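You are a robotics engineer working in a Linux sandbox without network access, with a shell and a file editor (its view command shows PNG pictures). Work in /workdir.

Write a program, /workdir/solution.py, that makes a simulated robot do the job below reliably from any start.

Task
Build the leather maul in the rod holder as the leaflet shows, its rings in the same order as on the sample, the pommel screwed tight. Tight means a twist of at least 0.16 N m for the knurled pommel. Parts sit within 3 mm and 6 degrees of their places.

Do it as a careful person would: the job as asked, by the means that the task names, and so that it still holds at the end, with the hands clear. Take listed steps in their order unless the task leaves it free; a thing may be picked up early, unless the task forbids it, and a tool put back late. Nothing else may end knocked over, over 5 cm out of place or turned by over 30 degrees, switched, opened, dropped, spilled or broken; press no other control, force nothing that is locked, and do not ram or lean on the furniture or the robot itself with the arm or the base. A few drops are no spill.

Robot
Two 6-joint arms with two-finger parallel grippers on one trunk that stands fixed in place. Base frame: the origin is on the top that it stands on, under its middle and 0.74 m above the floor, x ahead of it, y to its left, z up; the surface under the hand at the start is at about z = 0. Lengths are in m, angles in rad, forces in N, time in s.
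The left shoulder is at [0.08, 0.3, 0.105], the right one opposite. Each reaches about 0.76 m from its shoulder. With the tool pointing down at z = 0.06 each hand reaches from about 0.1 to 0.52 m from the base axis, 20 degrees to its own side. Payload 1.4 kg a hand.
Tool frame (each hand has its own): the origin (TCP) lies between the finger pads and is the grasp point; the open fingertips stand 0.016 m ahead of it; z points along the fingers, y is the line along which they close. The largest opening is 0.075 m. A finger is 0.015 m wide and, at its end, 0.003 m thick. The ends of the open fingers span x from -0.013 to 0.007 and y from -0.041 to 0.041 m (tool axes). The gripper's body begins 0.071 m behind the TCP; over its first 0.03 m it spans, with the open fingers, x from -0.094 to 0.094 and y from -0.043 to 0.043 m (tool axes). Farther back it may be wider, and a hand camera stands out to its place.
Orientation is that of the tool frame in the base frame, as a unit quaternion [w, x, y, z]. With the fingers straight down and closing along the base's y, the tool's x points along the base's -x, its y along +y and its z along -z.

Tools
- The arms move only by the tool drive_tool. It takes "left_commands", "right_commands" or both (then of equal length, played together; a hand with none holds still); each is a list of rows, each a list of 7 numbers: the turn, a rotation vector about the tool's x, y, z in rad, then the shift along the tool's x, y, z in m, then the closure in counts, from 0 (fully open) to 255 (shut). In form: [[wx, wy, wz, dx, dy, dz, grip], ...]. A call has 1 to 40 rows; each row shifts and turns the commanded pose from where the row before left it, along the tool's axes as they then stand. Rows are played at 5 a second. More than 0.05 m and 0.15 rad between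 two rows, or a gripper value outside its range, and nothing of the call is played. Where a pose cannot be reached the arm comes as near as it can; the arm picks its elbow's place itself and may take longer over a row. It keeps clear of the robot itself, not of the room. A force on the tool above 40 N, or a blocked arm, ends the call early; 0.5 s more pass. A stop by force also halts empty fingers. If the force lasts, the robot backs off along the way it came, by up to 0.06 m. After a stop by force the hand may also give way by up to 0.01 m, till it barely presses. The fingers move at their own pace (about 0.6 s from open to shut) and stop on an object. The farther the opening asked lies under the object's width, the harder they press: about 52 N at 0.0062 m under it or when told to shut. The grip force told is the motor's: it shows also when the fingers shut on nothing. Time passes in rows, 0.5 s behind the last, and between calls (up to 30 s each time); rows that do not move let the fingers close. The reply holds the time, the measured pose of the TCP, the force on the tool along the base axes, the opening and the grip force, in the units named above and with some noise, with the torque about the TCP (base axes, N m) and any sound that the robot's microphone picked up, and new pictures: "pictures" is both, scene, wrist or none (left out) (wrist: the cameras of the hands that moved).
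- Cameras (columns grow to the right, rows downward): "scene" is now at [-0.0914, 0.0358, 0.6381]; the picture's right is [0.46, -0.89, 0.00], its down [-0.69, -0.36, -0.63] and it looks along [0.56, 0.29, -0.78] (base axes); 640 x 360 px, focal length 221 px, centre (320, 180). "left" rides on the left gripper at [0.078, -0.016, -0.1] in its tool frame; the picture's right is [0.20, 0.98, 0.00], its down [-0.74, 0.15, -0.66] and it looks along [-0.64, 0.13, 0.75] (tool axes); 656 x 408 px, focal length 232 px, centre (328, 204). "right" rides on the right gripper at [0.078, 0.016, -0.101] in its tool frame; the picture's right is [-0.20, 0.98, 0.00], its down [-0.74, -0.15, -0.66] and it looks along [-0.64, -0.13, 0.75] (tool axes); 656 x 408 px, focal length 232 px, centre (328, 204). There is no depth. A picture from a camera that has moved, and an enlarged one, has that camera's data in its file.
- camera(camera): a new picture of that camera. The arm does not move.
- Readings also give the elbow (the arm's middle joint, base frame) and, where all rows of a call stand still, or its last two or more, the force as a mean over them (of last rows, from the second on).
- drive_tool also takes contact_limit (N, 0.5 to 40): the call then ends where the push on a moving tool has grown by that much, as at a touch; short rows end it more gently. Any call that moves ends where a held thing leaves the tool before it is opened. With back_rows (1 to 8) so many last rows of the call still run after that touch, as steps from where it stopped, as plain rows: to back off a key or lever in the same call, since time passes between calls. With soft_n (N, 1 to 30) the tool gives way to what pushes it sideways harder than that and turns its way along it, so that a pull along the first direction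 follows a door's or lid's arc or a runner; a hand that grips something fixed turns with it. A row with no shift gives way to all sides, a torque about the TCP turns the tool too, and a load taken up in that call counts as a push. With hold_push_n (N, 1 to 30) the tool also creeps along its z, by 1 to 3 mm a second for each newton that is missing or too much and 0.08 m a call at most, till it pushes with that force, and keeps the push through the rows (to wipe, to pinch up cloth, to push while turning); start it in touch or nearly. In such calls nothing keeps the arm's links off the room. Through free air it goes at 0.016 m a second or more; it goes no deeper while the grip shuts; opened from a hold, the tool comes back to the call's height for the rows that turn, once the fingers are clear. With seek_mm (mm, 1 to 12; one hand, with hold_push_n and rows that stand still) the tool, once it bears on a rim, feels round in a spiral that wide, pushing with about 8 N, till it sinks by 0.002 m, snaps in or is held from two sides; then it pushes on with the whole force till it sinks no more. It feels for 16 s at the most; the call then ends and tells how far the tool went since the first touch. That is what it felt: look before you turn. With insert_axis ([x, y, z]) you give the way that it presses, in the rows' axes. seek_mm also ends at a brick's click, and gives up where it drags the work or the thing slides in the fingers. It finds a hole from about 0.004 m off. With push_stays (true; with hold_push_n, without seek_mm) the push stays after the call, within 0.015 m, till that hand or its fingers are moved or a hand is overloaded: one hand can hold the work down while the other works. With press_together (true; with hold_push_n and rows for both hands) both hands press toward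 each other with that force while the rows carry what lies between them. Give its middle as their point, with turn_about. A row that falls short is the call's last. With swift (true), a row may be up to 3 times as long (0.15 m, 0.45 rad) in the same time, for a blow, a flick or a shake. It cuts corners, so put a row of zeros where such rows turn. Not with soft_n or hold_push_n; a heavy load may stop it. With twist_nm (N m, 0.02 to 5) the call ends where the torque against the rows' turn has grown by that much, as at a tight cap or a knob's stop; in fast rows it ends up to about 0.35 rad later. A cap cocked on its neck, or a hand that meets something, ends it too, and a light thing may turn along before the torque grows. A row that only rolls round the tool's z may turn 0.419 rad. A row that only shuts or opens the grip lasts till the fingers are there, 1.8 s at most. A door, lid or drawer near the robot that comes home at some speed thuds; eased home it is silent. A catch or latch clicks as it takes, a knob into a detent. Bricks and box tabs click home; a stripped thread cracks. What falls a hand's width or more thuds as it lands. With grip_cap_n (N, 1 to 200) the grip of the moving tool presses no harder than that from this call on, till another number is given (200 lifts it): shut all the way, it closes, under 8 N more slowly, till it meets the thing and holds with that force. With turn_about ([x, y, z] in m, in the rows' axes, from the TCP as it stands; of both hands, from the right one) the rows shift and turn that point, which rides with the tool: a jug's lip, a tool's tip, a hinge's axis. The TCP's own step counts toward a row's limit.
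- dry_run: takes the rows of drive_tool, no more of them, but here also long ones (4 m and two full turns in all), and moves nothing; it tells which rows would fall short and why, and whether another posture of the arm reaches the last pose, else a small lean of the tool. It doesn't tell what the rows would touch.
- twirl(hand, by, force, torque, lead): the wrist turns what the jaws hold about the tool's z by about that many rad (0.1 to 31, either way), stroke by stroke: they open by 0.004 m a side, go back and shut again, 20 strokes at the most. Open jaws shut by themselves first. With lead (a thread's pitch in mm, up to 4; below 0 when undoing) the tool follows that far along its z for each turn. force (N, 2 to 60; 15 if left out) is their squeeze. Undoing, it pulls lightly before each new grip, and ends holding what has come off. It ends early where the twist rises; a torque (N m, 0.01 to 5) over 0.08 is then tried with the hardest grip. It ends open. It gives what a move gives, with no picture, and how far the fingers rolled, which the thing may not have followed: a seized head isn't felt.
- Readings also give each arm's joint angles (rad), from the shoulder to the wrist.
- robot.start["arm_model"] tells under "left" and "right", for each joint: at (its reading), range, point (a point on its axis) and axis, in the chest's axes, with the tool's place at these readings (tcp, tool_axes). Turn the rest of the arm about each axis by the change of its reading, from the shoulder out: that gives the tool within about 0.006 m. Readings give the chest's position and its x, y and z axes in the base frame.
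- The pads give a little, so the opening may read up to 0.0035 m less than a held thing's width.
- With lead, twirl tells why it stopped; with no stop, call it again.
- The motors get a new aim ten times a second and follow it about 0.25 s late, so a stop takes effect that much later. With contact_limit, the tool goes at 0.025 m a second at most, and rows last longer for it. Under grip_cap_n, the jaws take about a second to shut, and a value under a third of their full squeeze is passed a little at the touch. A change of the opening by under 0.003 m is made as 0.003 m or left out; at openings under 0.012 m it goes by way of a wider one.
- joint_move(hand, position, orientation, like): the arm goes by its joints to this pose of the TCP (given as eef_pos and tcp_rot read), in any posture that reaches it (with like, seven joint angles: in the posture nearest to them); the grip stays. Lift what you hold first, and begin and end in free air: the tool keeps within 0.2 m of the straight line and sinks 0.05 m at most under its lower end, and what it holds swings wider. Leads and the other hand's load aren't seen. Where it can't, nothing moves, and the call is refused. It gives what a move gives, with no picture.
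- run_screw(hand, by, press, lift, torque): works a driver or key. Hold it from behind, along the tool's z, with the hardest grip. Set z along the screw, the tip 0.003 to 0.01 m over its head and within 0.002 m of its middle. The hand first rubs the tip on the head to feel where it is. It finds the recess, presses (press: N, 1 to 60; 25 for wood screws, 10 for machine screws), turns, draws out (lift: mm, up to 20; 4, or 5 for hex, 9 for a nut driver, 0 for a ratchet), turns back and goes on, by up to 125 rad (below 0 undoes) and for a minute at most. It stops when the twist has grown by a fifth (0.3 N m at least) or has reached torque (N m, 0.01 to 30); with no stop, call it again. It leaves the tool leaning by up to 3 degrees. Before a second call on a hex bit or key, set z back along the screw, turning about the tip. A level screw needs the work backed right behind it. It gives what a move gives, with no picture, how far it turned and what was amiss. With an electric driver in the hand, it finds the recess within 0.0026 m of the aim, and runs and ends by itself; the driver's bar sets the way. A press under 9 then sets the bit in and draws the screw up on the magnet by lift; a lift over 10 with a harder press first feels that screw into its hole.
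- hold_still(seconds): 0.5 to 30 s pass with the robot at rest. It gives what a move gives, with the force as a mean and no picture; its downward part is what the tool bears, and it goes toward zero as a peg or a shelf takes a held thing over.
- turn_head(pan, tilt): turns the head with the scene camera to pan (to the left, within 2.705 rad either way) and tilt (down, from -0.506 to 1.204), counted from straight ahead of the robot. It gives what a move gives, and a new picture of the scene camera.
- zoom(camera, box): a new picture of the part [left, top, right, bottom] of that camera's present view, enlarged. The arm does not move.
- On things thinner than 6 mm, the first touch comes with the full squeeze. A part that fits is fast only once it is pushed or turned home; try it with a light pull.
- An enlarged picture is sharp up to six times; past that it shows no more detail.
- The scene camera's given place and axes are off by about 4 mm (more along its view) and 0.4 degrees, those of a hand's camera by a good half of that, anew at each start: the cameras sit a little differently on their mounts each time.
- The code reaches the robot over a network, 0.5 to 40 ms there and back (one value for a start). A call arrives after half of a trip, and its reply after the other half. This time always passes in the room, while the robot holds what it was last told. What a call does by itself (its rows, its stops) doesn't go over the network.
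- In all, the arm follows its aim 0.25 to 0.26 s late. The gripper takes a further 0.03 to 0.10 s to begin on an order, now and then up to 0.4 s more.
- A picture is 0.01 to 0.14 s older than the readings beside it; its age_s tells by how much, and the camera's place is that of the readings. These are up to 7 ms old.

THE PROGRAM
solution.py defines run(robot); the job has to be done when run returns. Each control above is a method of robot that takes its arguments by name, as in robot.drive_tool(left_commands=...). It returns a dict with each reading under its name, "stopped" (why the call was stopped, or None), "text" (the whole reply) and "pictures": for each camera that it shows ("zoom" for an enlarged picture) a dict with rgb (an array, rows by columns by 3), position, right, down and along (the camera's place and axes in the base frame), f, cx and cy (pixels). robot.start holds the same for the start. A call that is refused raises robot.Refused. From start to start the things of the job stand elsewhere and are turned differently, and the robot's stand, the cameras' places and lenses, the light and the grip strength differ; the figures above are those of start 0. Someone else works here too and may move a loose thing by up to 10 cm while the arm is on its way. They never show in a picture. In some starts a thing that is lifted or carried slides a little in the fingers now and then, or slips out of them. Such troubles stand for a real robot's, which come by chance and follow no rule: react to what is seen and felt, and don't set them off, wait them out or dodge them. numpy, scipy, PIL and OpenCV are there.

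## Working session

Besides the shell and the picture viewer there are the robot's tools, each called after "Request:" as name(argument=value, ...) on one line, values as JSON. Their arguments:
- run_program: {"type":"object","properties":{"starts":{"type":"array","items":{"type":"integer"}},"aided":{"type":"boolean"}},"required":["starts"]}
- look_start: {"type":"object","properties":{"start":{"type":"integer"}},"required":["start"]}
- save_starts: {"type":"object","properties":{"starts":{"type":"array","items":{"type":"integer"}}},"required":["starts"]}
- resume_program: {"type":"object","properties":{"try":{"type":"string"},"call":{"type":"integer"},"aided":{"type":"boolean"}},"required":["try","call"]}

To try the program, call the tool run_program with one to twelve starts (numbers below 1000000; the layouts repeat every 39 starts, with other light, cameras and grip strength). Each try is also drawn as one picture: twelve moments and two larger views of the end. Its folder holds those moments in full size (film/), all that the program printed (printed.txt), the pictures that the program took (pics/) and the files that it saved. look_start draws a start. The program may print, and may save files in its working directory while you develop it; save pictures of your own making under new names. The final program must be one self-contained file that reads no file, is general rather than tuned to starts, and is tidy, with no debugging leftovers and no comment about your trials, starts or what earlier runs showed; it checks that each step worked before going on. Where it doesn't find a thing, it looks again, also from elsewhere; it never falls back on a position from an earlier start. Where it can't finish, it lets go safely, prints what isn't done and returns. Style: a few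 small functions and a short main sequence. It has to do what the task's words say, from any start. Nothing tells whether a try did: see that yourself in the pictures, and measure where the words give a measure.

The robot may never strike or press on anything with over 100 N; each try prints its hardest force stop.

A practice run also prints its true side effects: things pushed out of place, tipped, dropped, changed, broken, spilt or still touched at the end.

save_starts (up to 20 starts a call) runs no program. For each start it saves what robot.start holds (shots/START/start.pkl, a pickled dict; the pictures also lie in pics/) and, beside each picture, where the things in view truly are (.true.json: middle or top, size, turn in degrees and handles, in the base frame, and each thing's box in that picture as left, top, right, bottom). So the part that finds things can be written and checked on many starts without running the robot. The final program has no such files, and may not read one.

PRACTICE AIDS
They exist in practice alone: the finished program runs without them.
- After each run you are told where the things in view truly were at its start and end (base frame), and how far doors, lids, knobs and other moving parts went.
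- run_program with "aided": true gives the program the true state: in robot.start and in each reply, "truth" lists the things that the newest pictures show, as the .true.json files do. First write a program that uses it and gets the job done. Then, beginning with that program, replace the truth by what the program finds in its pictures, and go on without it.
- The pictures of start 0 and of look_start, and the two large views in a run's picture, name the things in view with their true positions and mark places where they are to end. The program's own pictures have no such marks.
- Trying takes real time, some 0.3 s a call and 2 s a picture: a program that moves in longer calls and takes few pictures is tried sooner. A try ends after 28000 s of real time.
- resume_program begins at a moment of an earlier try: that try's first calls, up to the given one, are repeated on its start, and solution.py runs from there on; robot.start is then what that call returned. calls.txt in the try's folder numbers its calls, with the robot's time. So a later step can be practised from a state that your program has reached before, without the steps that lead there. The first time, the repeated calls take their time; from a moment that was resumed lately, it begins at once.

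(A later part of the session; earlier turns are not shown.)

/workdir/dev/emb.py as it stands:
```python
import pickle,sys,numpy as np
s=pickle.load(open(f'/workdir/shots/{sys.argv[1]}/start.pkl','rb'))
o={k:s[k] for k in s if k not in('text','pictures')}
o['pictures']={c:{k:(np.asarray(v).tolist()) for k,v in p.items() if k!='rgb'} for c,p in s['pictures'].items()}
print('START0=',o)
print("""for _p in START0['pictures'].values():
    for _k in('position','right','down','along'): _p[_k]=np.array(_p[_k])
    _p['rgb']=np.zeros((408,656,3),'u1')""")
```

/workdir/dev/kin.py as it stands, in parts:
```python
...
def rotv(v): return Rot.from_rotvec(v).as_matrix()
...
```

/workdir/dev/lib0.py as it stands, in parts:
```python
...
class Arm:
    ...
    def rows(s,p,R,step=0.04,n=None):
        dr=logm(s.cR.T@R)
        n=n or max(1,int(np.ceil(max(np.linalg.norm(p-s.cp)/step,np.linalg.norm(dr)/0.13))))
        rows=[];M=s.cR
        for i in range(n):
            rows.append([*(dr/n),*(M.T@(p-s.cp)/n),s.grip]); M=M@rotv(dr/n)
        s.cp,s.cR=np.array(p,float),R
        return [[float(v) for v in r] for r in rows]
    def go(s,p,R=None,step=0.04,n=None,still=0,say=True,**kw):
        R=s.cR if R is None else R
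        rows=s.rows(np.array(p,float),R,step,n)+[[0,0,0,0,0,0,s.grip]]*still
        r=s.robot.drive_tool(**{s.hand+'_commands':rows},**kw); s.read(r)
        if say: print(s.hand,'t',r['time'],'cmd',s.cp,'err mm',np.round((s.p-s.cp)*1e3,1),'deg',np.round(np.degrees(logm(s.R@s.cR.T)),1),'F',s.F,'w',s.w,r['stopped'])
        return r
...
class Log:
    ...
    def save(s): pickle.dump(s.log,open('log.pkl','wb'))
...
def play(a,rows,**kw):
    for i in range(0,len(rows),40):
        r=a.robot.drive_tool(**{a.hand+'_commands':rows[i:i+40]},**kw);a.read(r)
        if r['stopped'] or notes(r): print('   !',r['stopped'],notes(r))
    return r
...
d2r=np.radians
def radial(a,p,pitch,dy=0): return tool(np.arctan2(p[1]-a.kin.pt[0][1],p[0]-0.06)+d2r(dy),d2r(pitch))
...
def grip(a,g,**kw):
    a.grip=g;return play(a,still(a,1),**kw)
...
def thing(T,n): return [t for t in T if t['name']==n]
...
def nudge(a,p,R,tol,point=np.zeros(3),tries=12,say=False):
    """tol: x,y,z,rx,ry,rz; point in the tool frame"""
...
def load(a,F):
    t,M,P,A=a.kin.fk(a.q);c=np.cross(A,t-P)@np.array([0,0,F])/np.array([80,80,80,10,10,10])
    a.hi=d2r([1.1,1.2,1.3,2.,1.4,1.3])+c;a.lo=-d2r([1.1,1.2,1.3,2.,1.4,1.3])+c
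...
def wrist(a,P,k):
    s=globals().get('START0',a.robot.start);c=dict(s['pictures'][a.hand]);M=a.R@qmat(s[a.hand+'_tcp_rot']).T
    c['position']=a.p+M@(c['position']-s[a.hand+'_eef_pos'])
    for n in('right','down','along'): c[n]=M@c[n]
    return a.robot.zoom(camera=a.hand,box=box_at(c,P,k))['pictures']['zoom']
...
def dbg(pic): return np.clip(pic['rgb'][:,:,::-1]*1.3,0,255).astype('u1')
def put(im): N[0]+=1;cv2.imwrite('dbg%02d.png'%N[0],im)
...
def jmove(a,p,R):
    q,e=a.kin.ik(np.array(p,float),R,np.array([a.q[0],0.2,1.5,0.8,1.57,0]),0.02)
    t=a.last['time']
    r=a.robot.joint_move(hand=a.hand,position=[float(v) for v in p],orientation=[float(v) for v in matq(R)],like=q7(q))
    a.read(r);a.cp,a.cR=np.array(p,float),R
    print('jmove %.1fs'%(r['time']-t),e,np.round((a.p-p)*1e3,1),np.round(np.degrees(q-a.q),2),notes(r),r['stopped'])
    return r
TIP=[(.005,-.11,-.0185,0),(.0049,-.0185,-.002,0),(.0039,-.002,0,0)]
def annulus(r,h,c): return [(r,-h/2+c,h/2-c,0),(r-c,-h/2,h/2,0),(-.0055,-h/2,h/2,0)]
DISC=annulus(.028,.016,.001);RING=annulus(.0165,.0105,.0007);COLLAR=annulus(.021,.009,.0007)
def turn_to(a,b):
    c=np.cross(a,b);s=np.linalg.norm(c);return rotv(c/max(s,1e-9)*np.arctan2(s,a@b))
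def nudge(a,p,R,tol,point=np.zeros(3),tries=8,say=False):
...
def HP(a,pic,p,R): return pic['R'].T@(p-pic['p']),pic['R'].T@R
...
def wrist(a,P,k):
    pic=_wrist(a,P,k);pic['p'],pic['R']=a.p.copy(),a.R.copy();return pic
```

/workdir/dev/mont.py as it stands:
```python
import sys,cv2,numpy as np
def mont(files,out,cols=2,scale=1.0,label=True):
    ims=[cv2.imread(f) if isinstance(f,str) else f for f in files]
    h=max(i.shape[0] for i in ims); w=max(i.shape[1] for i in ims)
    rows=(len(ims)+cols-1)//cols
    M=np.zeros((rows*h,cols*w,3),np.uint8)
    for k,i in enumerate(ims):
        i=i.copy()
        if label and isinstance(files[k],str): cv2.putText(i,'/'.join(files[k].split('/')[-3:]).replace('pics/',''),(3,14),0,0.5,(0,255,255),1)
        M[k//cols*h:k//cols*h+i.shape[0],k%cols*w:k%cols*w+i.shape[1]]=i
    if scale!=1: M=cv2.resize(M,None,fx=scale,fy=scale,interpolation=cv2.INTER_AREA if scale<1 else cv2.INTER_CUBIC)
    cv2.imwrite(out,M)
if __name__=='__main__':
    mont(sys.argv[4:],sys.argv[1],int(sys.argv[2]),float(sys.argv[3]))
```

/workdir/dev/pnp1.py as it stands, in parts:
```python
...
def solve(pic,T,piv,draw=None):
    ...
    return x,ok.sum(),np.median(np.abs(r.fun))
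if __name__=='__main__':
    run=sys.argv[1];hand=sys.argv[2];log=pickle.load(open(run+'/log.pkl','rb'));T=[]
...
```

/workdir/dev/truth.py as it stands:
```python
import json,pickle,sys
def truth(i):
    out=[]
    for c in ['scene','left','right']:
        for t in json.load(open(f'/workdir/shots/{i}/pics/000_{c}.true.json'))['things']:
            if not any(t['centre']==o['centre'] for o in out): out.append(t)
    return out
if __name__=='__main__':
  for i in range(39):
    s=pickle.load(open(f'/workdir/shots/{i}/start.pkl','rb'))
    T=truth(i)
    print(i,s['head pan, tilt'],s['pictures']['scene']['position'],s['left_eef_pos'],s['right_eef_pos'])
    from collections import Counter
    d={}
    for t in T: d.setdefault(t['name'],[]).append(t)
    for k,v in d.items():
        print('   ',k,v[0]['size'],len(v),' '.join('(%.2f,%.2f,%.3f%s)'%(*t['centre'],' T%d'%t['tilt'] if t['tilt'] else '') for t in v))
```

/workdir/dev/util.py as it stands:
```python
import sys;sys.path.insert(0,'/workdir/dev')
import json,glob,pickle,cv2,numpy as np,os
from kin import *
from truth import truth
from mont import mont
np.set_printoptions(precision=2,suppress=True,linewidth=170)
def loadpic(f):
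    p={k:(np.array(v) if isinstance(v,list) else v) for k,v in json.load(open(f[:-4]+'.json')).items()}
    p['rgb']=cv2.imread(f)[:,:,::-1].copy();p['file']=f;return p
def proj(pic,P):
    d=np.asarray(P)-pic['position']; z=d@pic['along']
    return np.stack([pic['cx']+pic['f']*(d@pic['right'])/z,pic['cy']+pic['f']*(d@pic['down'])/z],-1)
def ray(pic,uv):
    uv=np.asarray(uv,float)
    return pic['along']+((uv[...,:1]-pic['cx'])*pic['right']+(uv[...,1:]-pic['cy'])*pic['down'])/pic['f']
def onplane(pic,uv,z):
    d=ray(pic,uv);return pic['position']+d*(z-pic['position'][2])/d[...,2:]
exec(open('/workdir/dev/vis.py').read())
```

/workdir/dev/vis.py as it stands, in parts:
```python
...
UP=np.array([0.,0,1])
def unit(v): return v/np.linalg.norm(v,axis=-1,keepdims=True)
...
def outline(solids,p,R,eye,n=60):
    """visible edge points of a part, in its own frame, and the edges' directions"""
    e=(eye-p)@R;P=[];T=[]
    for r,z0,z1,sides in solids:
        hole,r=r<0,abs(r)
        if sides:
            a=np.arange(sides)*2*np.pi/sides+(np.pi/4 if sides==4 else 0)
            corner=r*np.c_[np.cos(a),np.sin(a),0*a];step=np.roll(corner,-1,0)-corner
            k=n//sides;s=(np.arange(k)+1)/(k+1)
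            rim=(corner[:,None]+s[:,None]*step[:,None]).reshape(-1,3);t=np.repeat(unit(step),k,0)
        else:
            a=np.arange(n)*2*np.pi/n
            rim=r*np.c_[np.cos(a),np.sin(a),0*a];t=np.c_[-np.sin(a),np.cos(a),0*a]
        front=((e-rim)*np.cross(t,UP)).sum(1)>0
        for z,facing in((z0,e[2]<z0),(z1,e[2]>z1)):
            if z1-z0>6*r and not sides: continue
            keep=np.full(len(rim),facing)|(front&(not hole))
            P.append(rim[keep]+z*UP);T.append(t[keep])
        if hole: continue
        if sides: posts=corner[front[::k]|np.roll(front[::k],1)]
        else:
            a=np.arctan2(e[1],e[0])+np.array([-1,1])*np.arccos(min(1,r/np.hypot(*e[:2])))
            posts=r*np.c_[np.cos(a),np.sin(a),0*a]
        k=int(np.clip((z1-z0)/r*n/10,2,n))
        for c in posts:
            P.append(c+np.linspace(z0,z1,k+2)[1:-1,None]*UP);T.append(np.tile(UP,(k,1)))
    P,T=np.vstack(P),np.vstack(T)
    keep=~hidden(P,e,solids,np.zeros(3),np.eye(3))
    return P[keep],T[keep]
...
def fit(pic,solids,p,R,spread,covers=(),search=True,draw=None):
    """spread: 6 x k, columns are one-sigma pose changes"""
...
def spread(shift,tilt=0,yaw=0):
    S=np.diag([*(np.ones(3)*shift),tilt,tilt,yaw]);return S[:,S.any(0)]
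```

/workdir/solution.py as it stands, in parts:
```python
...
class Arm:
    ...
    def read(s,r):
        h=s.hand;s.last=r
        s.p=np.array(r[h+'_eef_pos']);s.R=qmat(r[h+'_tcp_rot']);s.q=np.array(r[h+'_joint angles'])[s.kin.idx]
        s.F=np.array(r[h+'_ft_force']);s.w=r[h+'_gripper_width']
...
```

View /tmp/m.png

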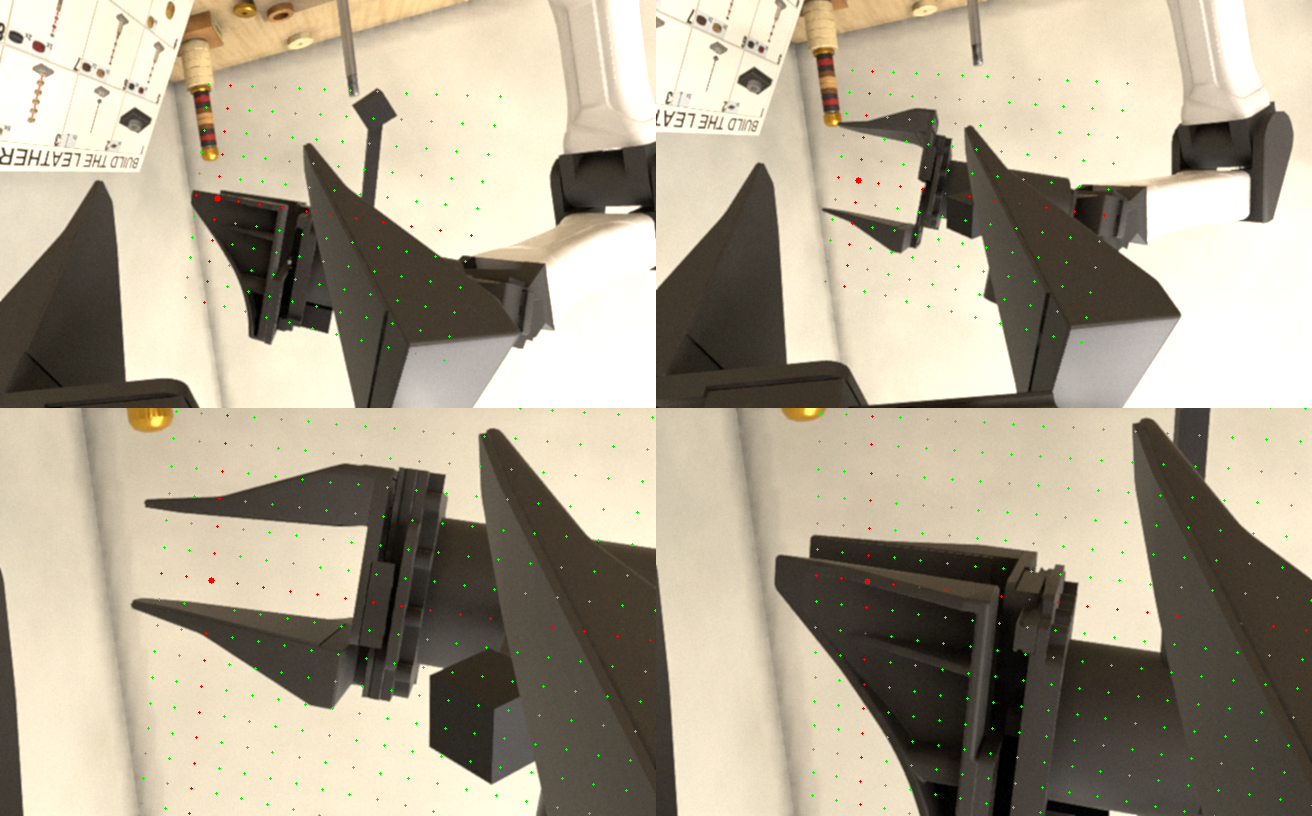

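View /tmp/m2.png

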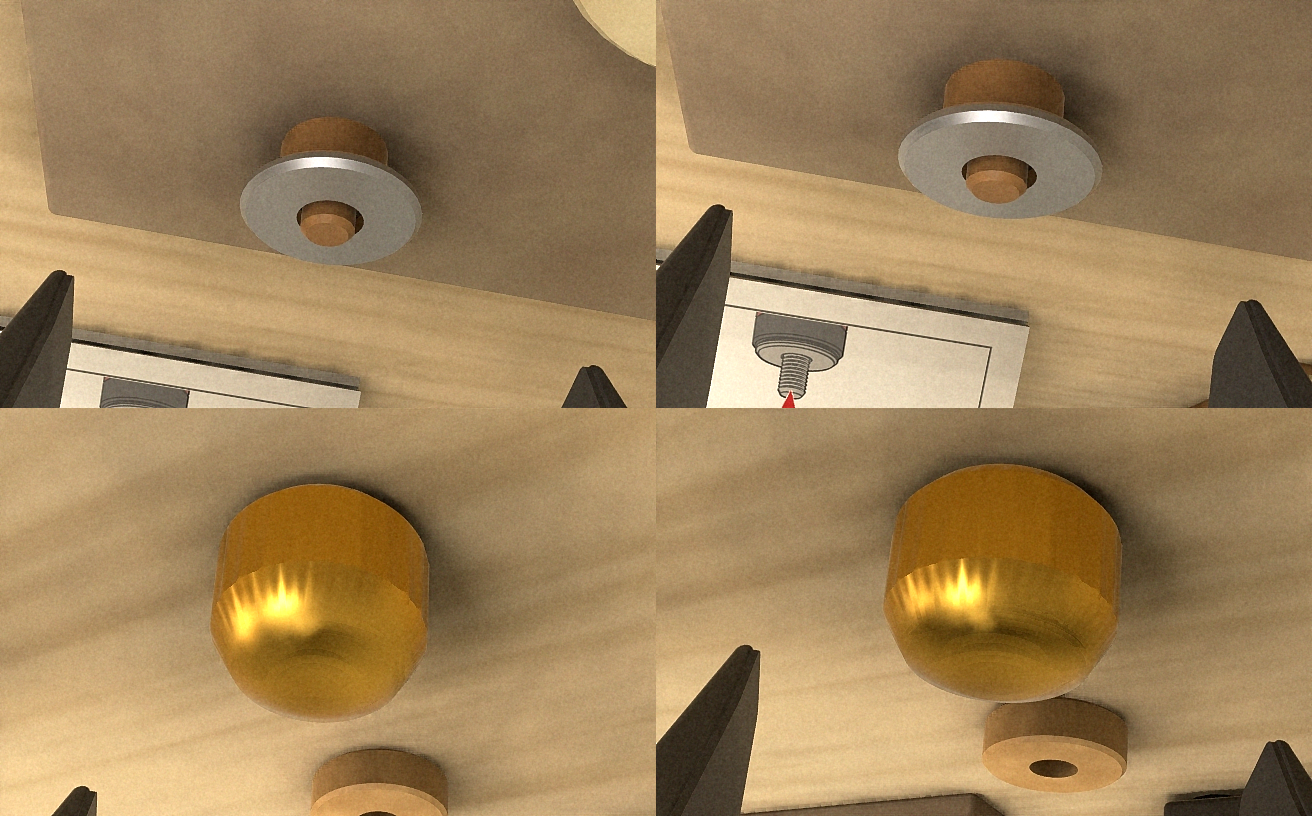

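```bash
cd /workdir
cd dev; cat > t4.py <<'E'
from util import *
import glob
for f in glob.glob('../shots/*/pics/*.true.json')+glob.glob('../runs/*/pics/*.true.json'):
    for t in json.load(open(f))['things']:
        if 'washer' in t['name'] or 'pommel' in t['name']: print(t);break
    else: continue
    break
fs=sorted(glob.glob('../runs/016_start4/pics/*zoom.png'))[-4:]
def annulus(r,h,c,hole=.0055): return [(r,-h/2+c,h/2-c,0),(r-c,-h/2,h/2,0),(-hole,-h/2,h/2,0)]
p=loadpic(fs[3]);im=p['rgb'][:,:,::-1].copy()
for c in(.0004,.0007,.001):
  for hole in(.0053,.0055,.0057):
    r=fit(p,annulus(.0165,.0105,c,hole),np.array([.202,.086,.005]),np.eye(3),spread(.006,.05));print(c,hole,r[0]*1e3,r[1][:,2]*57,r[2])
rp,rR,_=fit(p,annulus(.0165,.0105,.0007),np.array([.202,.086,.005]),np.eye(3),spread(.006,.05),draw=im)
for rad in(.016,.017,.018):
  for h in(.016,.018,.02):
    P0=np.array([.133,.109,0]);S=[(rad,0,h,0)]
    r=fit(p,S,P0,np.eye(3),spread(.006,.04),covers=[([(rad*.95,h,h+.01,0)],P0,np.eye(3))]);print(rad,h,r[0]*1e3,r[1][:,2]*57,r[2],'height over table',((r[0]-rp)@rR[:,2]+.00525)*1e3)
E
python3 t4.py
```

```text
0.0004 0.0053 [205.59  90.58   3.48] [ 0.48 -0.65 56.99] 0.5651460289955139
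0.0004 0.0055 [205.94  90.46   3.33] [ 1.27 -0.02 56.99] 0.6175808906555176
0.0004 0.0057 [205.85  90.41   3.32] [ 1.08 -0.44 56.99] 0.5831435322761536
0.0007 0.0053 [204.75  90.94   3.82] [ 0.46  0.28 57.  ] 0.7150365710258484
0.0007 0.0055 [204.87  90.91   3.8 ] [ 0.86  0.28 56.99] 0.6769028306007385
0.0007 0.0057 [205.13  90.74   3.64] [ 0.79  0.06 56.99] 0.6449017524719238
0.001 0.0053 [203.7   91.42   4.36] [ 0.87  0.56 56.99] 0.7591062188148499
0.001 0.0055 [203.95  91.31   4.25] [ 0.96  0.56 56.99] 0.7536060810089111
0.001 0.0057 [204.    91.29   4.21] [ 1.05  0.52 56.99] 0.74424809217453
0.016 0.016 [126.57 113.6    6.71] [ 0.63  3.79 56.87] 0.40198764204978943 height over table 7.1005588636883985
0.016 0.018 [130.57 112.51   3.06] [-0.61 -0.05 57.  ] 0.37446263432502747 height over table 3.5093684263288236
0.016 0.02 [133.99 109.99  -0.34] [-0.16  1.82 56.97] 0.402523010969162 height over table 0.14592063618692422
0.017 0.016 [132.19 110.68   3.16] [-2.74  4.57 56.75] 0.4632200598716736 height over table 3.6156488955007258
0.017 0.018 [136.48 109.44  -1.81] [ 0.24 -0.11 57.  ] 0.4527377188205719 height over table -1.2873076312877076
0.017 0.02 [136.16 109.72  -1.31] [-0.42 -0.06 57.  ] 0.42718541622161865 height over table -0.7992140164222753
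0.018 0.016 [136.9  108.51  -0.96] [-0.55  2.94 56.92] 0.48400524258613586 height over table -0.43878163183308333
0.018 0.018 [137.99 107.72  -1.89] [-1.9   2.15 56.93] 0.4191664159297943 height over table -1.3536985378470736
0.018 0.02 [135.3  109.71   1.28] [-2.8   2.27 56.89] 0.4508844017982483 height over table 1.7785509552798013
```

```bash
cd /workdir; sed -i 's/RING=annulus(.0165,.0105,.0007);COLLAR=annulus(.021,.009,.0007)/RING=annulus(.0165,.0105,.001);COLLAR=annulus(.021,.009,.001);POMMEL=[(.017,-.009,.009,0),(.016,.009,.02,None)]/' dev/lib0.py
sed -i 's/^        hole,r=r<0,abs(r)$/        if sides is None: continue\n        hole,r=r<0,abs(r)/' dev/vis.py
cat > dev/e10.py <<'E'
def run(robot):
    robot=Log(robot)
    a,B=Arm(robot,'left'),Arm(robot,'right')
    tip=np.array([.31,.157,.249]);tR=np.eye(3);h=.018;solid=POMMEL
    d=np.array([.136,.109,.009]);Rd=radial(a,d,36,35);jmove(a,a.p,a.R);load(a,0)
    pic=wrist(a,d,4);im=dbg(pic);p,R,q=fit(pic,solid,d,np.eye(3),spread(.005,.04),draw=im);put(im);print(p,q)
    grasp=np.array([-.002,0,.006]);Rd=turn_to(UP,R[:,2])@Rd;g=p+[0,0,.004]-Rd@grasp
    print(nudge(a,g,Rd,[.0015,.0015,.001,.03,.03,.05],grasp,tries=5))
    for i in range(3):
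        pic=wrist(a,p,4);im=dbg(pic);p,R,q=fit(pic,solid,p,R,spread(.003,.03),draw=im);put(im);hp,hR=HP(a,pic,p,R);print('in hand',hp*1e3,hR[:,2],q,a.w)
        if i==0: grip(a,255,grip_cap_n=25)
        if i==1: a.go(a.cp+[0,0,.06],say=False);p,R=a.p+a.R@hp,a.R@hR
    jmove(a,np.array([.2,.1,.32]),radial(a,d,40,35))
    Rp=radial(a,tip,36,42)
    def goal(dz,psi=0):
        R=rotv(tR[:,2]*psi)@turn_to(Rp@hR[:,2],tR[:,2])@Rp
        return tip+tR[:,2]*(dz+h/2)-R@hp,R
    def look(s,k=3.5):
        nonlocal tip,tR,hp,hR
        pic=wrist(a,a.p+a.R@hp-[0,0,.018],k);im=dbg(pic)
        p,R,q=fit(pic,solid,a.p+a.R@hp,a.R@hR,spread(.002,.03),draw=im);hp,hR=HP(a,pic,p,R)
        tip,tR,q2=fit(pic,TIP,tip,tR,spread(s,s*8),covers=[(solid,p,R)],draw=im);put(im)
        f=unit(a.R[:,2]*[1,1,0]);B=np.array([f,np.cross(UP,f),UP])
        d=tR.T@(p-R[:,2]*h/2-tip);print('rel fwd,left,up',np.round(B@d*1e3,2),'tilt',np.round(np.degrees(B@np.cross(tR[:,2],R[:,2])),1),'q %.2f %.2f'%(q,q2),'tip',np.round(tip*1e3,1),np.round(tR[:,2],3),hp*1e3)
    jmove(a,*goal(.035));look(.006,2.5);load(a,1.5)
    print(nudge(a,*goal(.015),[.002,.002,.003,.02,.02,.05],hp));look(.002)
    for i in range(2):
        print(nudge(a,*goal(.003),[.0004,.0004,.001,.03,.03,.1],hp));look(.001)
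    print(nudge(a,*goal(-.004),[.0004,.0004,.001,.05,.05,.1],hp,tries=1,say=1));look(.001)
    r=a.go(a.cp-[0,0,.008],n=2);look(.001)
    for s in range(8):
        c=a.cp+a.cR@hp;R0=a.cR;rows=[]
        for k in range(1,13):
            R=rotv(tR[:,2]*-d2r(7*k))@R0;rows+=a.rows(c-R@hp,R,n=1)
        r=play(a,rows);print(s,'turned',a.F,r['left_torque'],thing(r['truth'],'maul rod'),[t for t in r['truth'] if 'pomm' in t['name']]);look(.004)
        z=(a.p+a.R@hp-tip)@tR[:,2]-h/2
        grip(a,0);wrist(a,tip,3.5)
        c=a.cp+a.cR@hp;R0=a.cR;rows=[]
        for k in range(1,13):
            R=rotv(tR[:,2]*d2r(7*k))@R0;rows+=a.rows(c-R@hp,R,n=1)
        play(a,rows);load(a,0)
        if s==0: t0=np.array([.31,.159,.248])
        tip=t0;print(nudge(a,*goal(z),[.002,.002,.002,.03,.03,.1],hp));look(.004);print(nudge(a,*goal(z),[.002,.002,.002,.03,.03,.1],hp));t0=tip
        grip(a,255);a.go(a.cp-[0,0,.006],say=False)
    robot.save()
E
(cat dev/kin.py dev/vis.py; python3 dev/emb.py 4; cat dev/lib0.py dev/e10.py) > solution.py; tail -3 runs/016_start4/calls.txt
```

```text
81 95.5 s zoom
82 96.2 s drive_tool
83 96.2 s zoom
```

Request:
resume_program(try="016_start4", call=82, aided=true)

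```text
start 4: the program crashed; ended at 109 s after 14 calls; force stops 0; side effects: ml nut is still touched; picture: runs/017_start4/film.png
truly, at the start (base frame, m): rod holder middle [0.31, 0.157, 0.016], turned -90.0 degrees; maul rod middle [0.45, 0.535, 0.114], turned -118.0 degrees; rawhide disc middle [0.118, 0.422, 0.008], turned 148.0 degrees; rawhide disc middle [0.254, 0.302, 0.017], turned -90.0 degrees; rawhide disc middle [0.39, 0.674, 0.008], turned -56.0 degrees; rawhide disc middle [0.329, 0.347, 0.017], turned -90.0 degrees; brass collar middle [0.46, 0.449, 0.009], turned 60.0 degrees; leather ring middle [0.451, 0.031, 0.014], turned -2.0 degrees; leather ring middle [0.452, -0.068, 0.014], turned 75.0 degrees; leather ring middle [0.409, 0.107, 0.005], turned -102.0 degrees; leather ring middle [0.245, -0.104, 0.014], turned -7.0 degrees; leather ring middle [0.202, 0.086, 0.005], turned 172.0 degrees; leather ring middle [0.493, -0.153, 0.005], turned 138.0 degrees; leather ring middle [0.41, -0.265, 0.005], turned 54.0 degrees; leather ring middle [0.107, -0.026, 0.005], turned -17.0 degrees; leather ring middle [0.304, -0.121, 0.014], turned 149.0 degrees
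truly, at the end (base frame, m): rod holder middle [0.31, 0.157, 0.016], turned -90.0 degrees; maul rod middle [0.31, 0.157, 0.135], turned -150.0 degrees; rawhide disc middle [0.212, 0.392, 0.015], turned -21.0 degrees; rawhide disc middle [0.254, 0.301, 0.017], turned -90.0 degrees; rawhide disc middle [0.39, 0.674, 0.008], turned -56.0 degrees; rawhide disc middle [0.328, 0.346, 0.017], turned -90.0 degrees; brass collar middle [0.46, 0.448, 0.009], turned 61.0 degrees; leather ring middle [0.451, 0.031, 0.014], turned -2.0 degrees; leather ring middle [0.452, -0.068, 0.014], turned 75.0 degrees; leather ring middle [0.409, 0.107, 0.005], turned -102.0 degrees; leather ring middle [0.245, -0.104, 0.014], turned -7.0 degrees; leather ring middle [0.202, 0.086, 0.005], turned 172.0 degrees; leather ring middle [0.493, -0.153, 0.005], turned 138.0 degrees; leather ring middle [0.41, -0.265, 0.005], turned 54.0 degrees; leather ring middle [0.107, -0.026, 0.005], turned -17.0 degrees; leather ring middle [0.304, -0.121, 0.014], turned 149.0 degrees
jmove 0.8s 2.4015357281941496e-05 [ 1.1 -4.2  1.3] [-0.01  0.1  -0.05  1.11 -0.14  0.  ] [] None
[0.1354 0.1126 0.0079] 0.31088578701019287
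(5, array([ 2.4, -5.5, -1.5, -1.1, -0.5,  0.2]))
in hand [-7.6057 -4.845  16.0283] [-0.5002  0.0219 -0.8657] 0.48648789525032043 0.0742
in hand [-3.3316  1.8282 13.3508] [-0.4925  0.0206 -0.8701] 0.4210549294948578 0.0338
in hand [-1.7988  2.8691 12.412 ] [-0.4964  0.034  -0.8674] 0.40870940685272217 0.0338
jmove 1.7s 4.2843775495658795e-05 [ 1.4 -3.4 -2.5] [-0.19  0.35 -1.38  1.55 -0.39 -1.17] [] None
Traceback (most recent call last):
  File "solution.py", line 356, in run
    jmove(a,*goal(.035));look(.006,2.5);load(a,1.5)
    ~~~~~^^^^^^^^^^^^^^^
  File "solution.py", line 276, in jmove
    r=a.robot.joint_move(hand=a.hand,position=[float(v) for v in p],orientation=[float(v) for v in matq(R)],like=q7(q))
  File "solution.py", line 185, in f
    r=getattr(s.r,n)(**kw);s.log.append((n,kw,s.strip(r)));return r
Refused: it found no way there; nothing moved
```

```bash
cd /workdir; python3 dev/mont.py /tmp/m.png 2 0.8 runs/017_start4/dbg0[1-4].png; sed -i 's/Rp=radial(a,tip,36,42)/Rp=radial(a,tip,36,25)/; s/d2r(7\*k)/d2r(5*k)/g' dev/e10.py; (cat dev/kin.py dev/vis.py; python3 dev/emb.py 4; cat dev/lib0.py dev/e10.py) > solution.py
```

```text
(no output)
```

View /tmp/m.png

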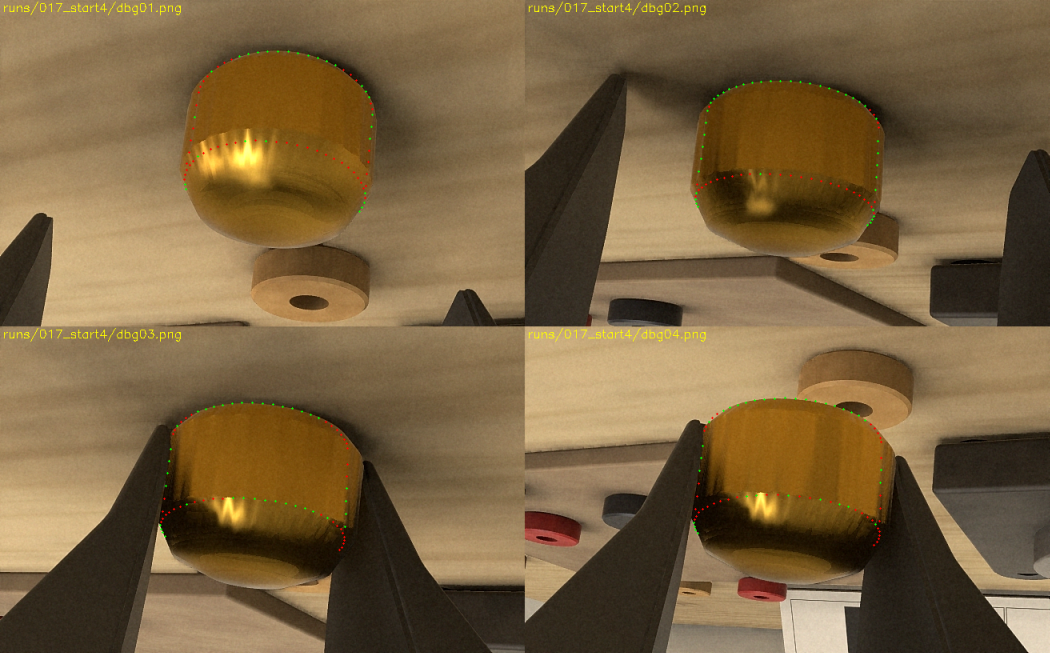

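```bash
mkdir -p /workdir/src; cd /workdir
cat > src/10_geometry.py <<'E'
"""Builds the leather maul: rod, discs, collar, rings in the sample's order, washer, pommel."""
import heapq
import itertools
from dataclasses import dataclass, field

import cv2
import numpy as np
from scipy import ndimage
from scipy.spatial.transform import Rotation

UP = np.array([0., 0., 1.])
FLAT = np.array([1., 1., 0.])
DEG = np.pi / 180
MM = 1e-3


class Trouble(Exception):
    """A step did not work."""


# ---------------------------------------------------------------- geometry

def norm(v):
    return np.linalg.norm(v, axis=-1)


def unit(v):
    return v / np.maximum(norm(v), 1e-12)[..., None]


def turn(vector):
    return Rotation.from_rotvec(vector).as_matrix()


def turn_vector(matrix):
    return Rotation.from_matrix(matrix).as_rotvec()


def angle(a, b):
    return np.arctan2(norm(np.cross(a, b)), a @ b)


def align(a, b):
    """The smallest turn that takes direction a to direction b."""
    return turn(unit(np.cross(a, b)) * angle(a, b))


def circle(angles):
    return np.stack([np.cos(angles), np.sin(angles), np.zeros_like(angles)], -1)


def pointing(heading, lean):
    """Tool axes with level jaws and the fingers leaning from straight down toward a heading."""
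    return turn(UP * heading) @ turn([0, np.pi - lean, 0])


@dataclass
class Pose:
    p: np.ndarray
    R: np.ndarray = field(default_factory=lambda: np.eye(3))

    def __matmul__(self, other):
        if isinstance(other, Pose):
            return Pose(self @ other.p, self.R @ other.R)
        return self.p + np.asarray(other) @ self.R.T

    def __add__(self, shift):
        return Pose(self.p + shift, self.R)

    @property
    def inverse(self):
        return Pose(-self.p @ self.R, self.R.T)

    @property
    def axis(self):
        return self.R[:, 2]

    def turned(self, R, about):
        return Pose(about + R @ (self.p - about), R @ self.R)

E
cat > src/20_outline.py <<'E'

# ---------------------------------------------------------------- shapes and their outlines in a picture

@dataclass
class Solid:
    """A convex body round the z axis: (radius, height) pairs in mm, from the bottom up."""
    profile: list
    sides: int = 0
    bore: float = 0.

    def __post_init__(self):
        self.r, self.z = np.array(self.profile, float).T * MM

    def hides(self, points, eye):
        """Which points lie behind it, all in its own frame."""
        ray = eye - points
        behind = np.zeros(len(points), bool)
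        inner = np.cos(np.pi / self.sides) if self.sides else 1
        for r, low, high in zip((self.r[1:] + self.r[:-1]) / 2 * inner, self.z, self.z[1:]):
            enter, leave = np.clip(np.sort([(z - points[:, 2]) / ray[:, 2] for z in (low, high)], 0), 1e-3, 1)
            nearest = np.clip(-(points * ray * FLAT).sum(1) / norm(ray * FLAT) ** 2, enter, leave)
            behind |= (enter < leave) & (norm((points + nearest[:, None] * ray) * FLAT) < r - .1 * MM)
        return behind

    def rim(self, count):
        """Points round a rim of radius one, and the outward directions there."""
        out = circle((np.arange(count) + .5) * 2 * np.pi / count)
        if not self.sides:
            return out, out
        face = circle((np.arange(count) * self.sides // count + .5) * 2 * np.pi / self.sides)
        return out * np.cos(np.pi / self.sides) / (out * face).sum(1)[:, None], face

    def edges(self, eye, count=60):
        """Points on the edges that can be seen from the eye, and the edges' directions."""
        normals = np.vstack([[0, -1], unit(np.c_[np.diff(self.z), -np.diff(self.r)]), [0, 1]])
        rim, out = self.rim(count)
        along, found = np.cross(UP, out), []
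        for k, (r, z) in enumerate(zip(self.r, self.z)):
            points = r * rim + z * UP
            below, above = (((eye - points) * (n[0] * out + n[1] * UP)).sum(1) > 0 for n in normals[k:k + 2])
            seen = below | above if normals[k] @ normals[k + 1] < .85 else below ^ above
            found.append((points[seen], along[seen]))
        for z, facing in ((self.z[0], eye[2] < self.z[0]), (self.z[-1], eye[2] > self.z[-1])):
            if self.bore and facing:
                found.append(((self.bore * MM * rim + z * UP)[::2], along[::2]))
        for k, n in enumerate(normals[1:-1]):
            for side in self.flanks(eye, k, n):
                ends = self.r[k:k + 2, None] * side + self.z[k:k + 2, None] * UP
                number = min(int(norm(ends[1] - ends[0]) / self.r.max() * count / 8), count)
                points = np.linspace(*ends, number + 2)[1:-1]
                found.append((points, np.tile(unit(ends[1] - ends[0]), (number, 1))))
        return [np.vstack(column) for column in zip(*found)]

    def flanks(self, eye, k, normal):
        """Directions from the axis to the upright edges of the k-th band."""
        if self.sides:
            corners = np.arange(self.sides) * 2 * np.pi / self.sides
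            front = circle(corners + np.pi / self.sides) @ eye > self.r[k] * np.cos(np.pi / self.sides)
            return circle(corners[front | np.roll(front, 1)])
        cosine = (self.r[k] - normal[1] * (eye[2] - self.z[k]) / normal[0]) / norm(eye * FLAT)
        return circle(np.arctan2(eye[1], eye[0]) + np.arccos(cosine) * np.array([-1, 1])) if abs(cosine) < 1 else []


def annulus(radius, height, bevel, bore):
    return [Solid([(radius - bevel, 0), (radius, bevel), (radius, height - bevel), (radius - bevel, height)], bore=bore)]


class Picture:
    def __init__(self, data):
        self.rgb, self.f, self.centre = data["rgb"], data["f"], np.array([data["cx"], data["cy"]])
        self.pose = Pose(np.array(data["position"]), np.array([data["right"], data["down"], data["along"]]).T)
        self.size = np.array(self.rgb.shape[1::-1])
        self.lab = cv2.cvtColor(self.rgb.astype("f4") / 255, cv2.COLOR_RGB2Lab)

    def project(self, points):
        local = self.pose.inverse @ points
        return self.centre + self.f * local[..., :2] / np.maximum(local[..., 2:], MM)

    def ray(self, pixel):
        return unit(self.pose.R @ np.r_[pixel - self.centre, self.f])

    def shows(self, pixels, border=3):
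        return ((pixels > border) & (pixels < self.size - border)).all(-1)


def sample(image, pixels):
    flat = (pixels.reshape(-1, 2) - .5).astype("f4")
    rows = np.vstack([flat, np.zeros((-len(flat) % 512, 2), "f4")]).reshape(-1, 512, 2)
    values = cv2.remap(image, rows, None, cv2.INTER_LINEAR, borderMode=cv2.BORDER_REPLICATE)
    return values.reshape(rows.size // 2, -1)[:len(flat)].reshape(pixels.shape[:-1] + image.shape[2:])


def hidden(points, eye, shape, pose):
    return np.any([solid.hides(pose.inverse @ points, pose.inverse @ eye) for solid in shape], 0)


def outline(picture, shape, pose, covers):
    """A shape's visible edge points in its own frame, and the edges' directions in the picture."""
    eye, found = pose.inverse @ picture.pose.p, []
    for solid in shape:
        points, along = solid.edges(eye)
        free = ~np.any([other.hides(points, eye) & (other is not solid) for other in shape], 0)
        found.append((points[free], along[free]))
    points, along = (np.vstack(column) for column in zip(*found))
    pixels = picture.project(pose @ points)
    keep = picture.shows(pixels)
    for cover in covers:
        keep &= ~hidden(pose @ points, picture.pose.p, *cover)
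    return points[keep], unit(picture.project(pose @ (points + .1 * MM * along)) - pixels)[keep]


def nearest_edges(image, pixels, along, reach):
    """How far across each outline point the nearest clear edge lies, and how clear it is."""
    steps = np.arange(-reach - 1.5, reach + 1.6, .5)
    lines = pixels[:, None] + steps[:, None] * (along[:, ::-1] * [1, -1])[:, None]
    values = sum(sample(image, lines + k * along[:, None]) for k in (-2, 0, 2)) / 3
    slope = norm(values[:, 4:] - values[:, :-4])
    left, middle, right = slope[:, :-2], slope[:, 1:-1], slope[:, 2:]
    peaks = middle * ((middle >= left) & (middle > right))
    best = np.arange(len(pixels)), (peaks * np.exp(-.5 * (steps[3:-3] / reach) ** 2)).argmax(1)
    shift = .25 * (left - right)[best] / np.minimum((left + right - 2 * middle)[best], -1e-6)
    return steps[3:-3][best[1]] + np.clip(shift, -.5, .5), peaks[best] ** 2 / (peaks[best] ** 2 + 9)


def fit(picture, shape, guess, shift, tilt=0., spin=0., covers=()):
    """The pose near the guess at which the shape's outline meets the picture's edges, and the share that does."""
    spread = np.diag([*np.broadcast_to(shift, 3), tilt, tilt, spin])
    spread[3:, 3:] = guess.R @ spread[3:, 3:]
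    spread = spread[:, spread.any(0)].T
    count, random = len(spread), np.random.default_rng(0)

    def pose(x):
        return Pose(guess.p + (x @ spread)[:3], turn((x @ spread)[3:]) @ guess.R)

    def pixels(points, xs):
        moves = xs @ spread
        return picture.project(guess.p + moves[:, None, :3] + points @ guess.R.T @ turn(-moves[:, 3:]))

    x, scatter = np.zeros(count), np.eye(count)
    for tries in (1200, 800, 400, 300, 300, 300):
        points, along = outline(picture, shape, pose(x), covers)
        if len(points) < 12:
            return guess, 0.
        xs = np.vstack([x, random.multivariate_normal(x, scatter, tries)])
        at, across = pixels(points, xs), along[:, ::-1] * [1, -1]
        blur = float(np.clip(np.median((at * across).sum(2).std(0)) / 8, 1, 5))
        image = cv2.GaussianBlur(picture.lab, (0, 0), blur)
        slope = norm(sample(image, at + blur * across) - sample(image, at - blur * across))
        best = xs[np.argsort(.004 * (xs ** 2).sum(1) - (slope / (slope + 5)).mean(1))[:20]]
        x, scatter = best[0], 1.2 * np.cov(best.T) + 1e-6 * np.eye(count)
    image = cv2.GaussianBlur(picture.lab, (0, 0), 1)
    for reach in (6, 4, 3, 2, 2):
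        points, along = outline(picture, shape, pose(x), covers)
        if len(points) < 12:
            return guess, 0.
        at = pixels(points, x[None])[0]
        offset, clear = nearest_edges(image, at, along, reach)
        jacobian = ((pixels(points, x + np.eye(count) * 1e-3) - at) * along[:, ::-1] * [1, -1]).sum(2) / 1e-3
        step = np.zeros(count)
        for _ in range(6):
            miss = offset - step @ jacobian
            weighted = jacobian * clear / (1 + (3 * miss / reach) ** 2)
            step = np.linalg.solve(weighted @ jacobian.T + np.eye(count), weighted @ offset - x)
        x = x + step
    return pose(x), float((clear / (1 + (miss / 1.2) ** 4)).mean())

E
cat > dev/u2.py <<'E'
import sys,json,glob,pickle,os
sys.path.insert(0,'/workdir/dev')
for f in sorted(glob.glob('/workdir/src/[0-8]*.py')): exec(compile(open(f).read(),f,'exec'))
np.set_printoptions(precision=2,suppress=True,linewidth=170)
def loadpic(f):
    p=json.load(open(f[:-4]+'.json'));p['rgb']=cv2.imread(f)[:,:,::-1].copy();o=Picture(p);o.file=f;return o
def onplane(pic,uv,z):
    d=pic.ray(np.array(uv,float));return pic.pose.p+d*(z-pic.pose.p[2])/d[2]
def canvas(pic,g=1.3): return np.clip(pic.rgb[:,:,::-1]*g,0,255).astype('u1').copy()
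def draw(im,pic,shape,pose,covers=()):
    P,t=outline(pic,shape,pose,covers)
    if len(P)==0: return im
    at=pic.project(pose@P);off,cl=nearest_edges(cv2.GaussianBlur(pic.lab,(0,0),1),at,t,2)
    for u,o,c in zip(at,off,cl): cv2.circle(im,tuple(int(v) for v in u),1,(0,255,0) if c>.3 and abs(o)<1.2 else (0,0,255),-1)
    return im
def grid(ims,cols,scale=1,out='/tmp/m.png'):
    h=max(i.shape[0] for i in ims);w=max(i.shape[1] for i in ims)
    M=np.zeros((h*((len(ims)+cols-1)//cols),w*cols,3),'u1')
    for k,i in enumerate(ims): M[k//cols*h:k//cols*h+i.shape[0],k%cols*w:k%cols*w+i.shape[1]]=i
    cv2.imwrite(out,cv2.resize(M,None,fx=scale,fy=scale,interpolation=cv2.INTER_AREA if scale<1 else cv2.INTER_CUBIC))
E
cat > dev/cal.py <<'E'
from u2 import *
from scipy.optimize import least_squares
def calibrate(make,dims,free,items,rounds=6,sd=.6):
    """items: (pic,pose)"""
    dims=np.array(dims,float);d0=dims.copy()
    poses=[fit(p,make(dims),g,.004,.05)[0] for p,g in items]
    for it in range(rounds):
        data=[]
        for (p,_),g in zip(items,poses):
            P,t=outline(p,make(dims),g,());at=p.project(g@P);off,cl=nearest_edges(cv2.GaussianBlur(p.lab,(0,0),1),at,t,5 if it<2 else 3 if it<4 else 2)
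            n=t[:,::-1]*[1,-1];S=make(dims)
            # sensitivity of each point to the dims
            rows=[]
            for k in free:
                d=dims.copy();d[k]+=.01;Q=np.vstack([s.edges(g.inverse@p.pose.p)[0] for s in make(d)])
                j=norm(P[:,None]-Q[None]).argmin(1);dd=Q[j]-P;dd[norm(dd)>3e-5]=0
                rows.append(((p.project(g@(P+dd))-at)*n).sum(1)/.01)
            Jp=[((p.project(Pose(g.p+e[:3],turn(g.R@e[3:])@g.R)@P)-at)*n).sum(1) for e in np.eye(6)[:5]*1e-4]
            data.append((np.array(rows).T,np.array(Jp).T,off,cl))
        def res(x):
            return np.concatenate([np.sqrt(cl)*(A@x[:len(free)]+B@x[len(free)+5*i:][:5]-off) for i,(A,B,off,cl) in enumerate(data)]+[(dims[free]+x[:len(free)]-d0[free])/sd*.3])
        x=least_squares(res,np.zeros(len(free)+5*len(items)),loss='cauchy',f_scale=1 if it<3 else .5).x
        dims[free]+=x[:len(free)]
        poses=[Pose(g.p+e[:3]*1e-4,turn(g.R@[*e[3:]*1e-4,0])@g.R) for g,e in zip(poses,x[len(free):].reshape(-1,5))]
    print('dims',dims,'q',np.array([fit(p,make(dims),g,.001,.02)[1] for (p,_),g in zip(items,poses)]))
    return dims,poses,[draw(canvas(p),p,make(dims),g) for (p,_),g in zip(items,poses)]
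def pics(run): return [loadpic(f) for f in sorted(glob.glob(f'/workdir/runs/{run}/pics/*zoom.png'))]
def ahead(p,uv,d): return Pose(p.pose.p+p.ray(np.array(uv,float))*d)
if __name__=='__main__':
    A=pics('016_start4')[-4:];B=pics('017_start4')[-4:]
    pom=lambda d:[Solid([(d[0]-d[1],0),(d[0],d[2]),(d[0],d[3]),(d[4],d[3]+3),(d[5],d[3]+6),(d[6],d[3]+8.5),(d[7],d[8])])]
    it=[(A[2],Pose(np.array([.136,.111,-.001]))),(A[3],Pose(np.array([.137,.109,-.001]))),(B[0],Pose(np.array([.1354,.1126,-.001]))),(B[1],ahead(B[1],(330,175),.148)),(B[2],ahead(B[2],(325,160),.143)),(B[3],ahead(B[3],(325,160),.143))]
    d,poses,ims=calibrate(pom,[18,1.5,1.5,17,16.7,14.5,11.5,7.5,27.5],[1,2,3,4,5,6,7,8],it,8,2);print([g.p*1e3 for g in poses])
    grid(ims,3,.8)
E
cd dev; time python3 cal.py
```

```text
dims [18.   -0.2  -2.29 13.2  16.66 15.2  11.   11.83 21.3 ] q [0.28 0.29 0.27 0.3  0.27 0.27]
[array([135.84, 104.46,   2.98]), array([135.28, 109.81,   1.43]), array([135.08, 112.58,   1.39]), array([137.17, 111.47,   1.29]), array([139.48, 110.33,   1.95]), array([141.41, 110.56,  50.86])]
real	0m6.272s
user	0m5.863s
sys	0m0.559s
```

View /tmp/m.png

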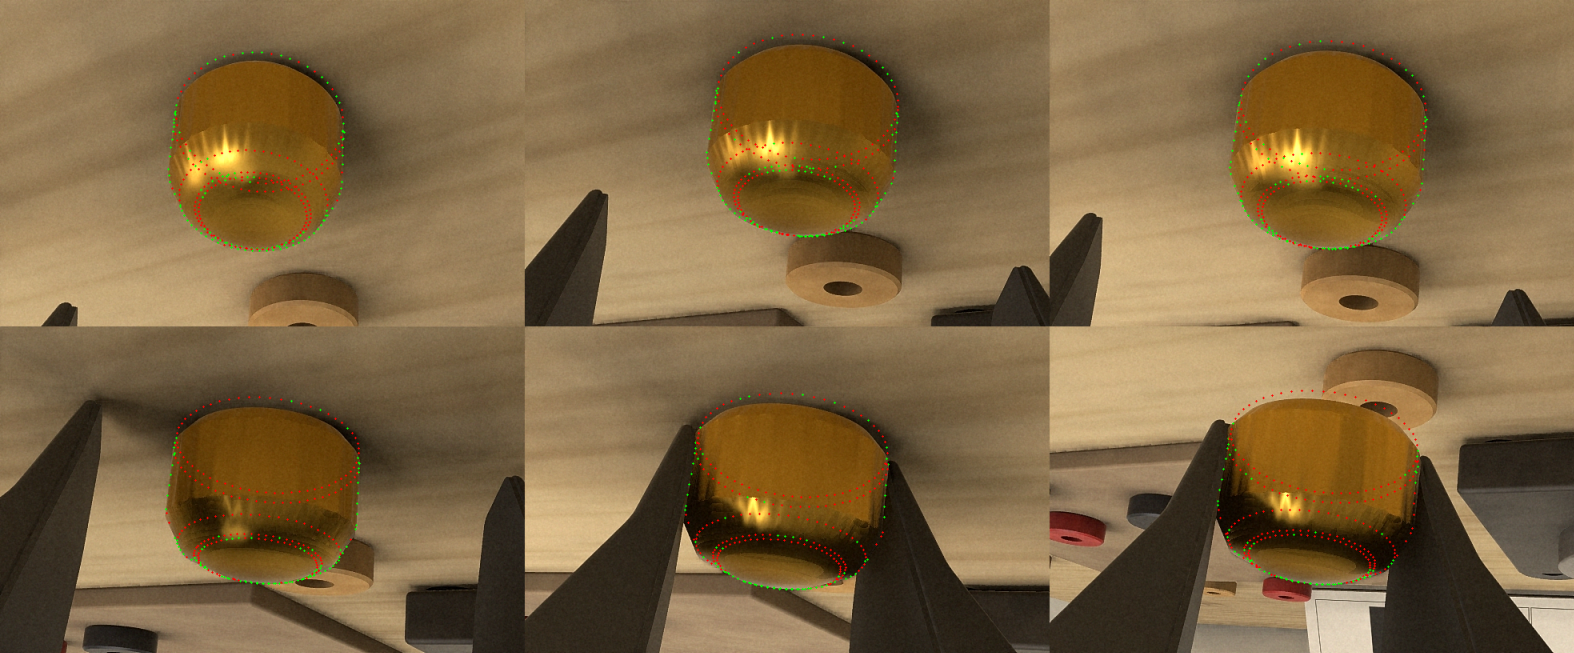

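```bash
cd /workdir/dev; python3 - <<'E'
from cal import *
A=pics('016_start4')[-4:];B=pics('017_start4')[-4:]
S=[Solid([(16.5,0),(18,1.5),(18,17),(16.7,20),(14.5,23),(11.5,25.5),(7.5,27.5)])]
ims=[]
for p,uv,d,box in((B[3],(325,165),.135,(70,350,180,480)),(A[3],(347,150),.165,(40,320,200,500))):
    g=ahead(p,uv,d);im=canvas(p,1.5)
    print(p.f,p.centre,g.p,np.degrees(angle(p.pose.p-g.p,UP)))
    ims.append(cv2.resize(im[box[0]:box[1],box[2]:box[3]],None,fx=2.5,fy=2.5,interpolation=cv2.INTER_CUBIC))
grid(ims,2)
E
```

```text
927.3 [320.  280.8] [0.13 0.11 0.05] 68.67837643987312
927.3 [344.8 427.6] [ 0.14  0.1  -0.  ] 55.54402672661978
```

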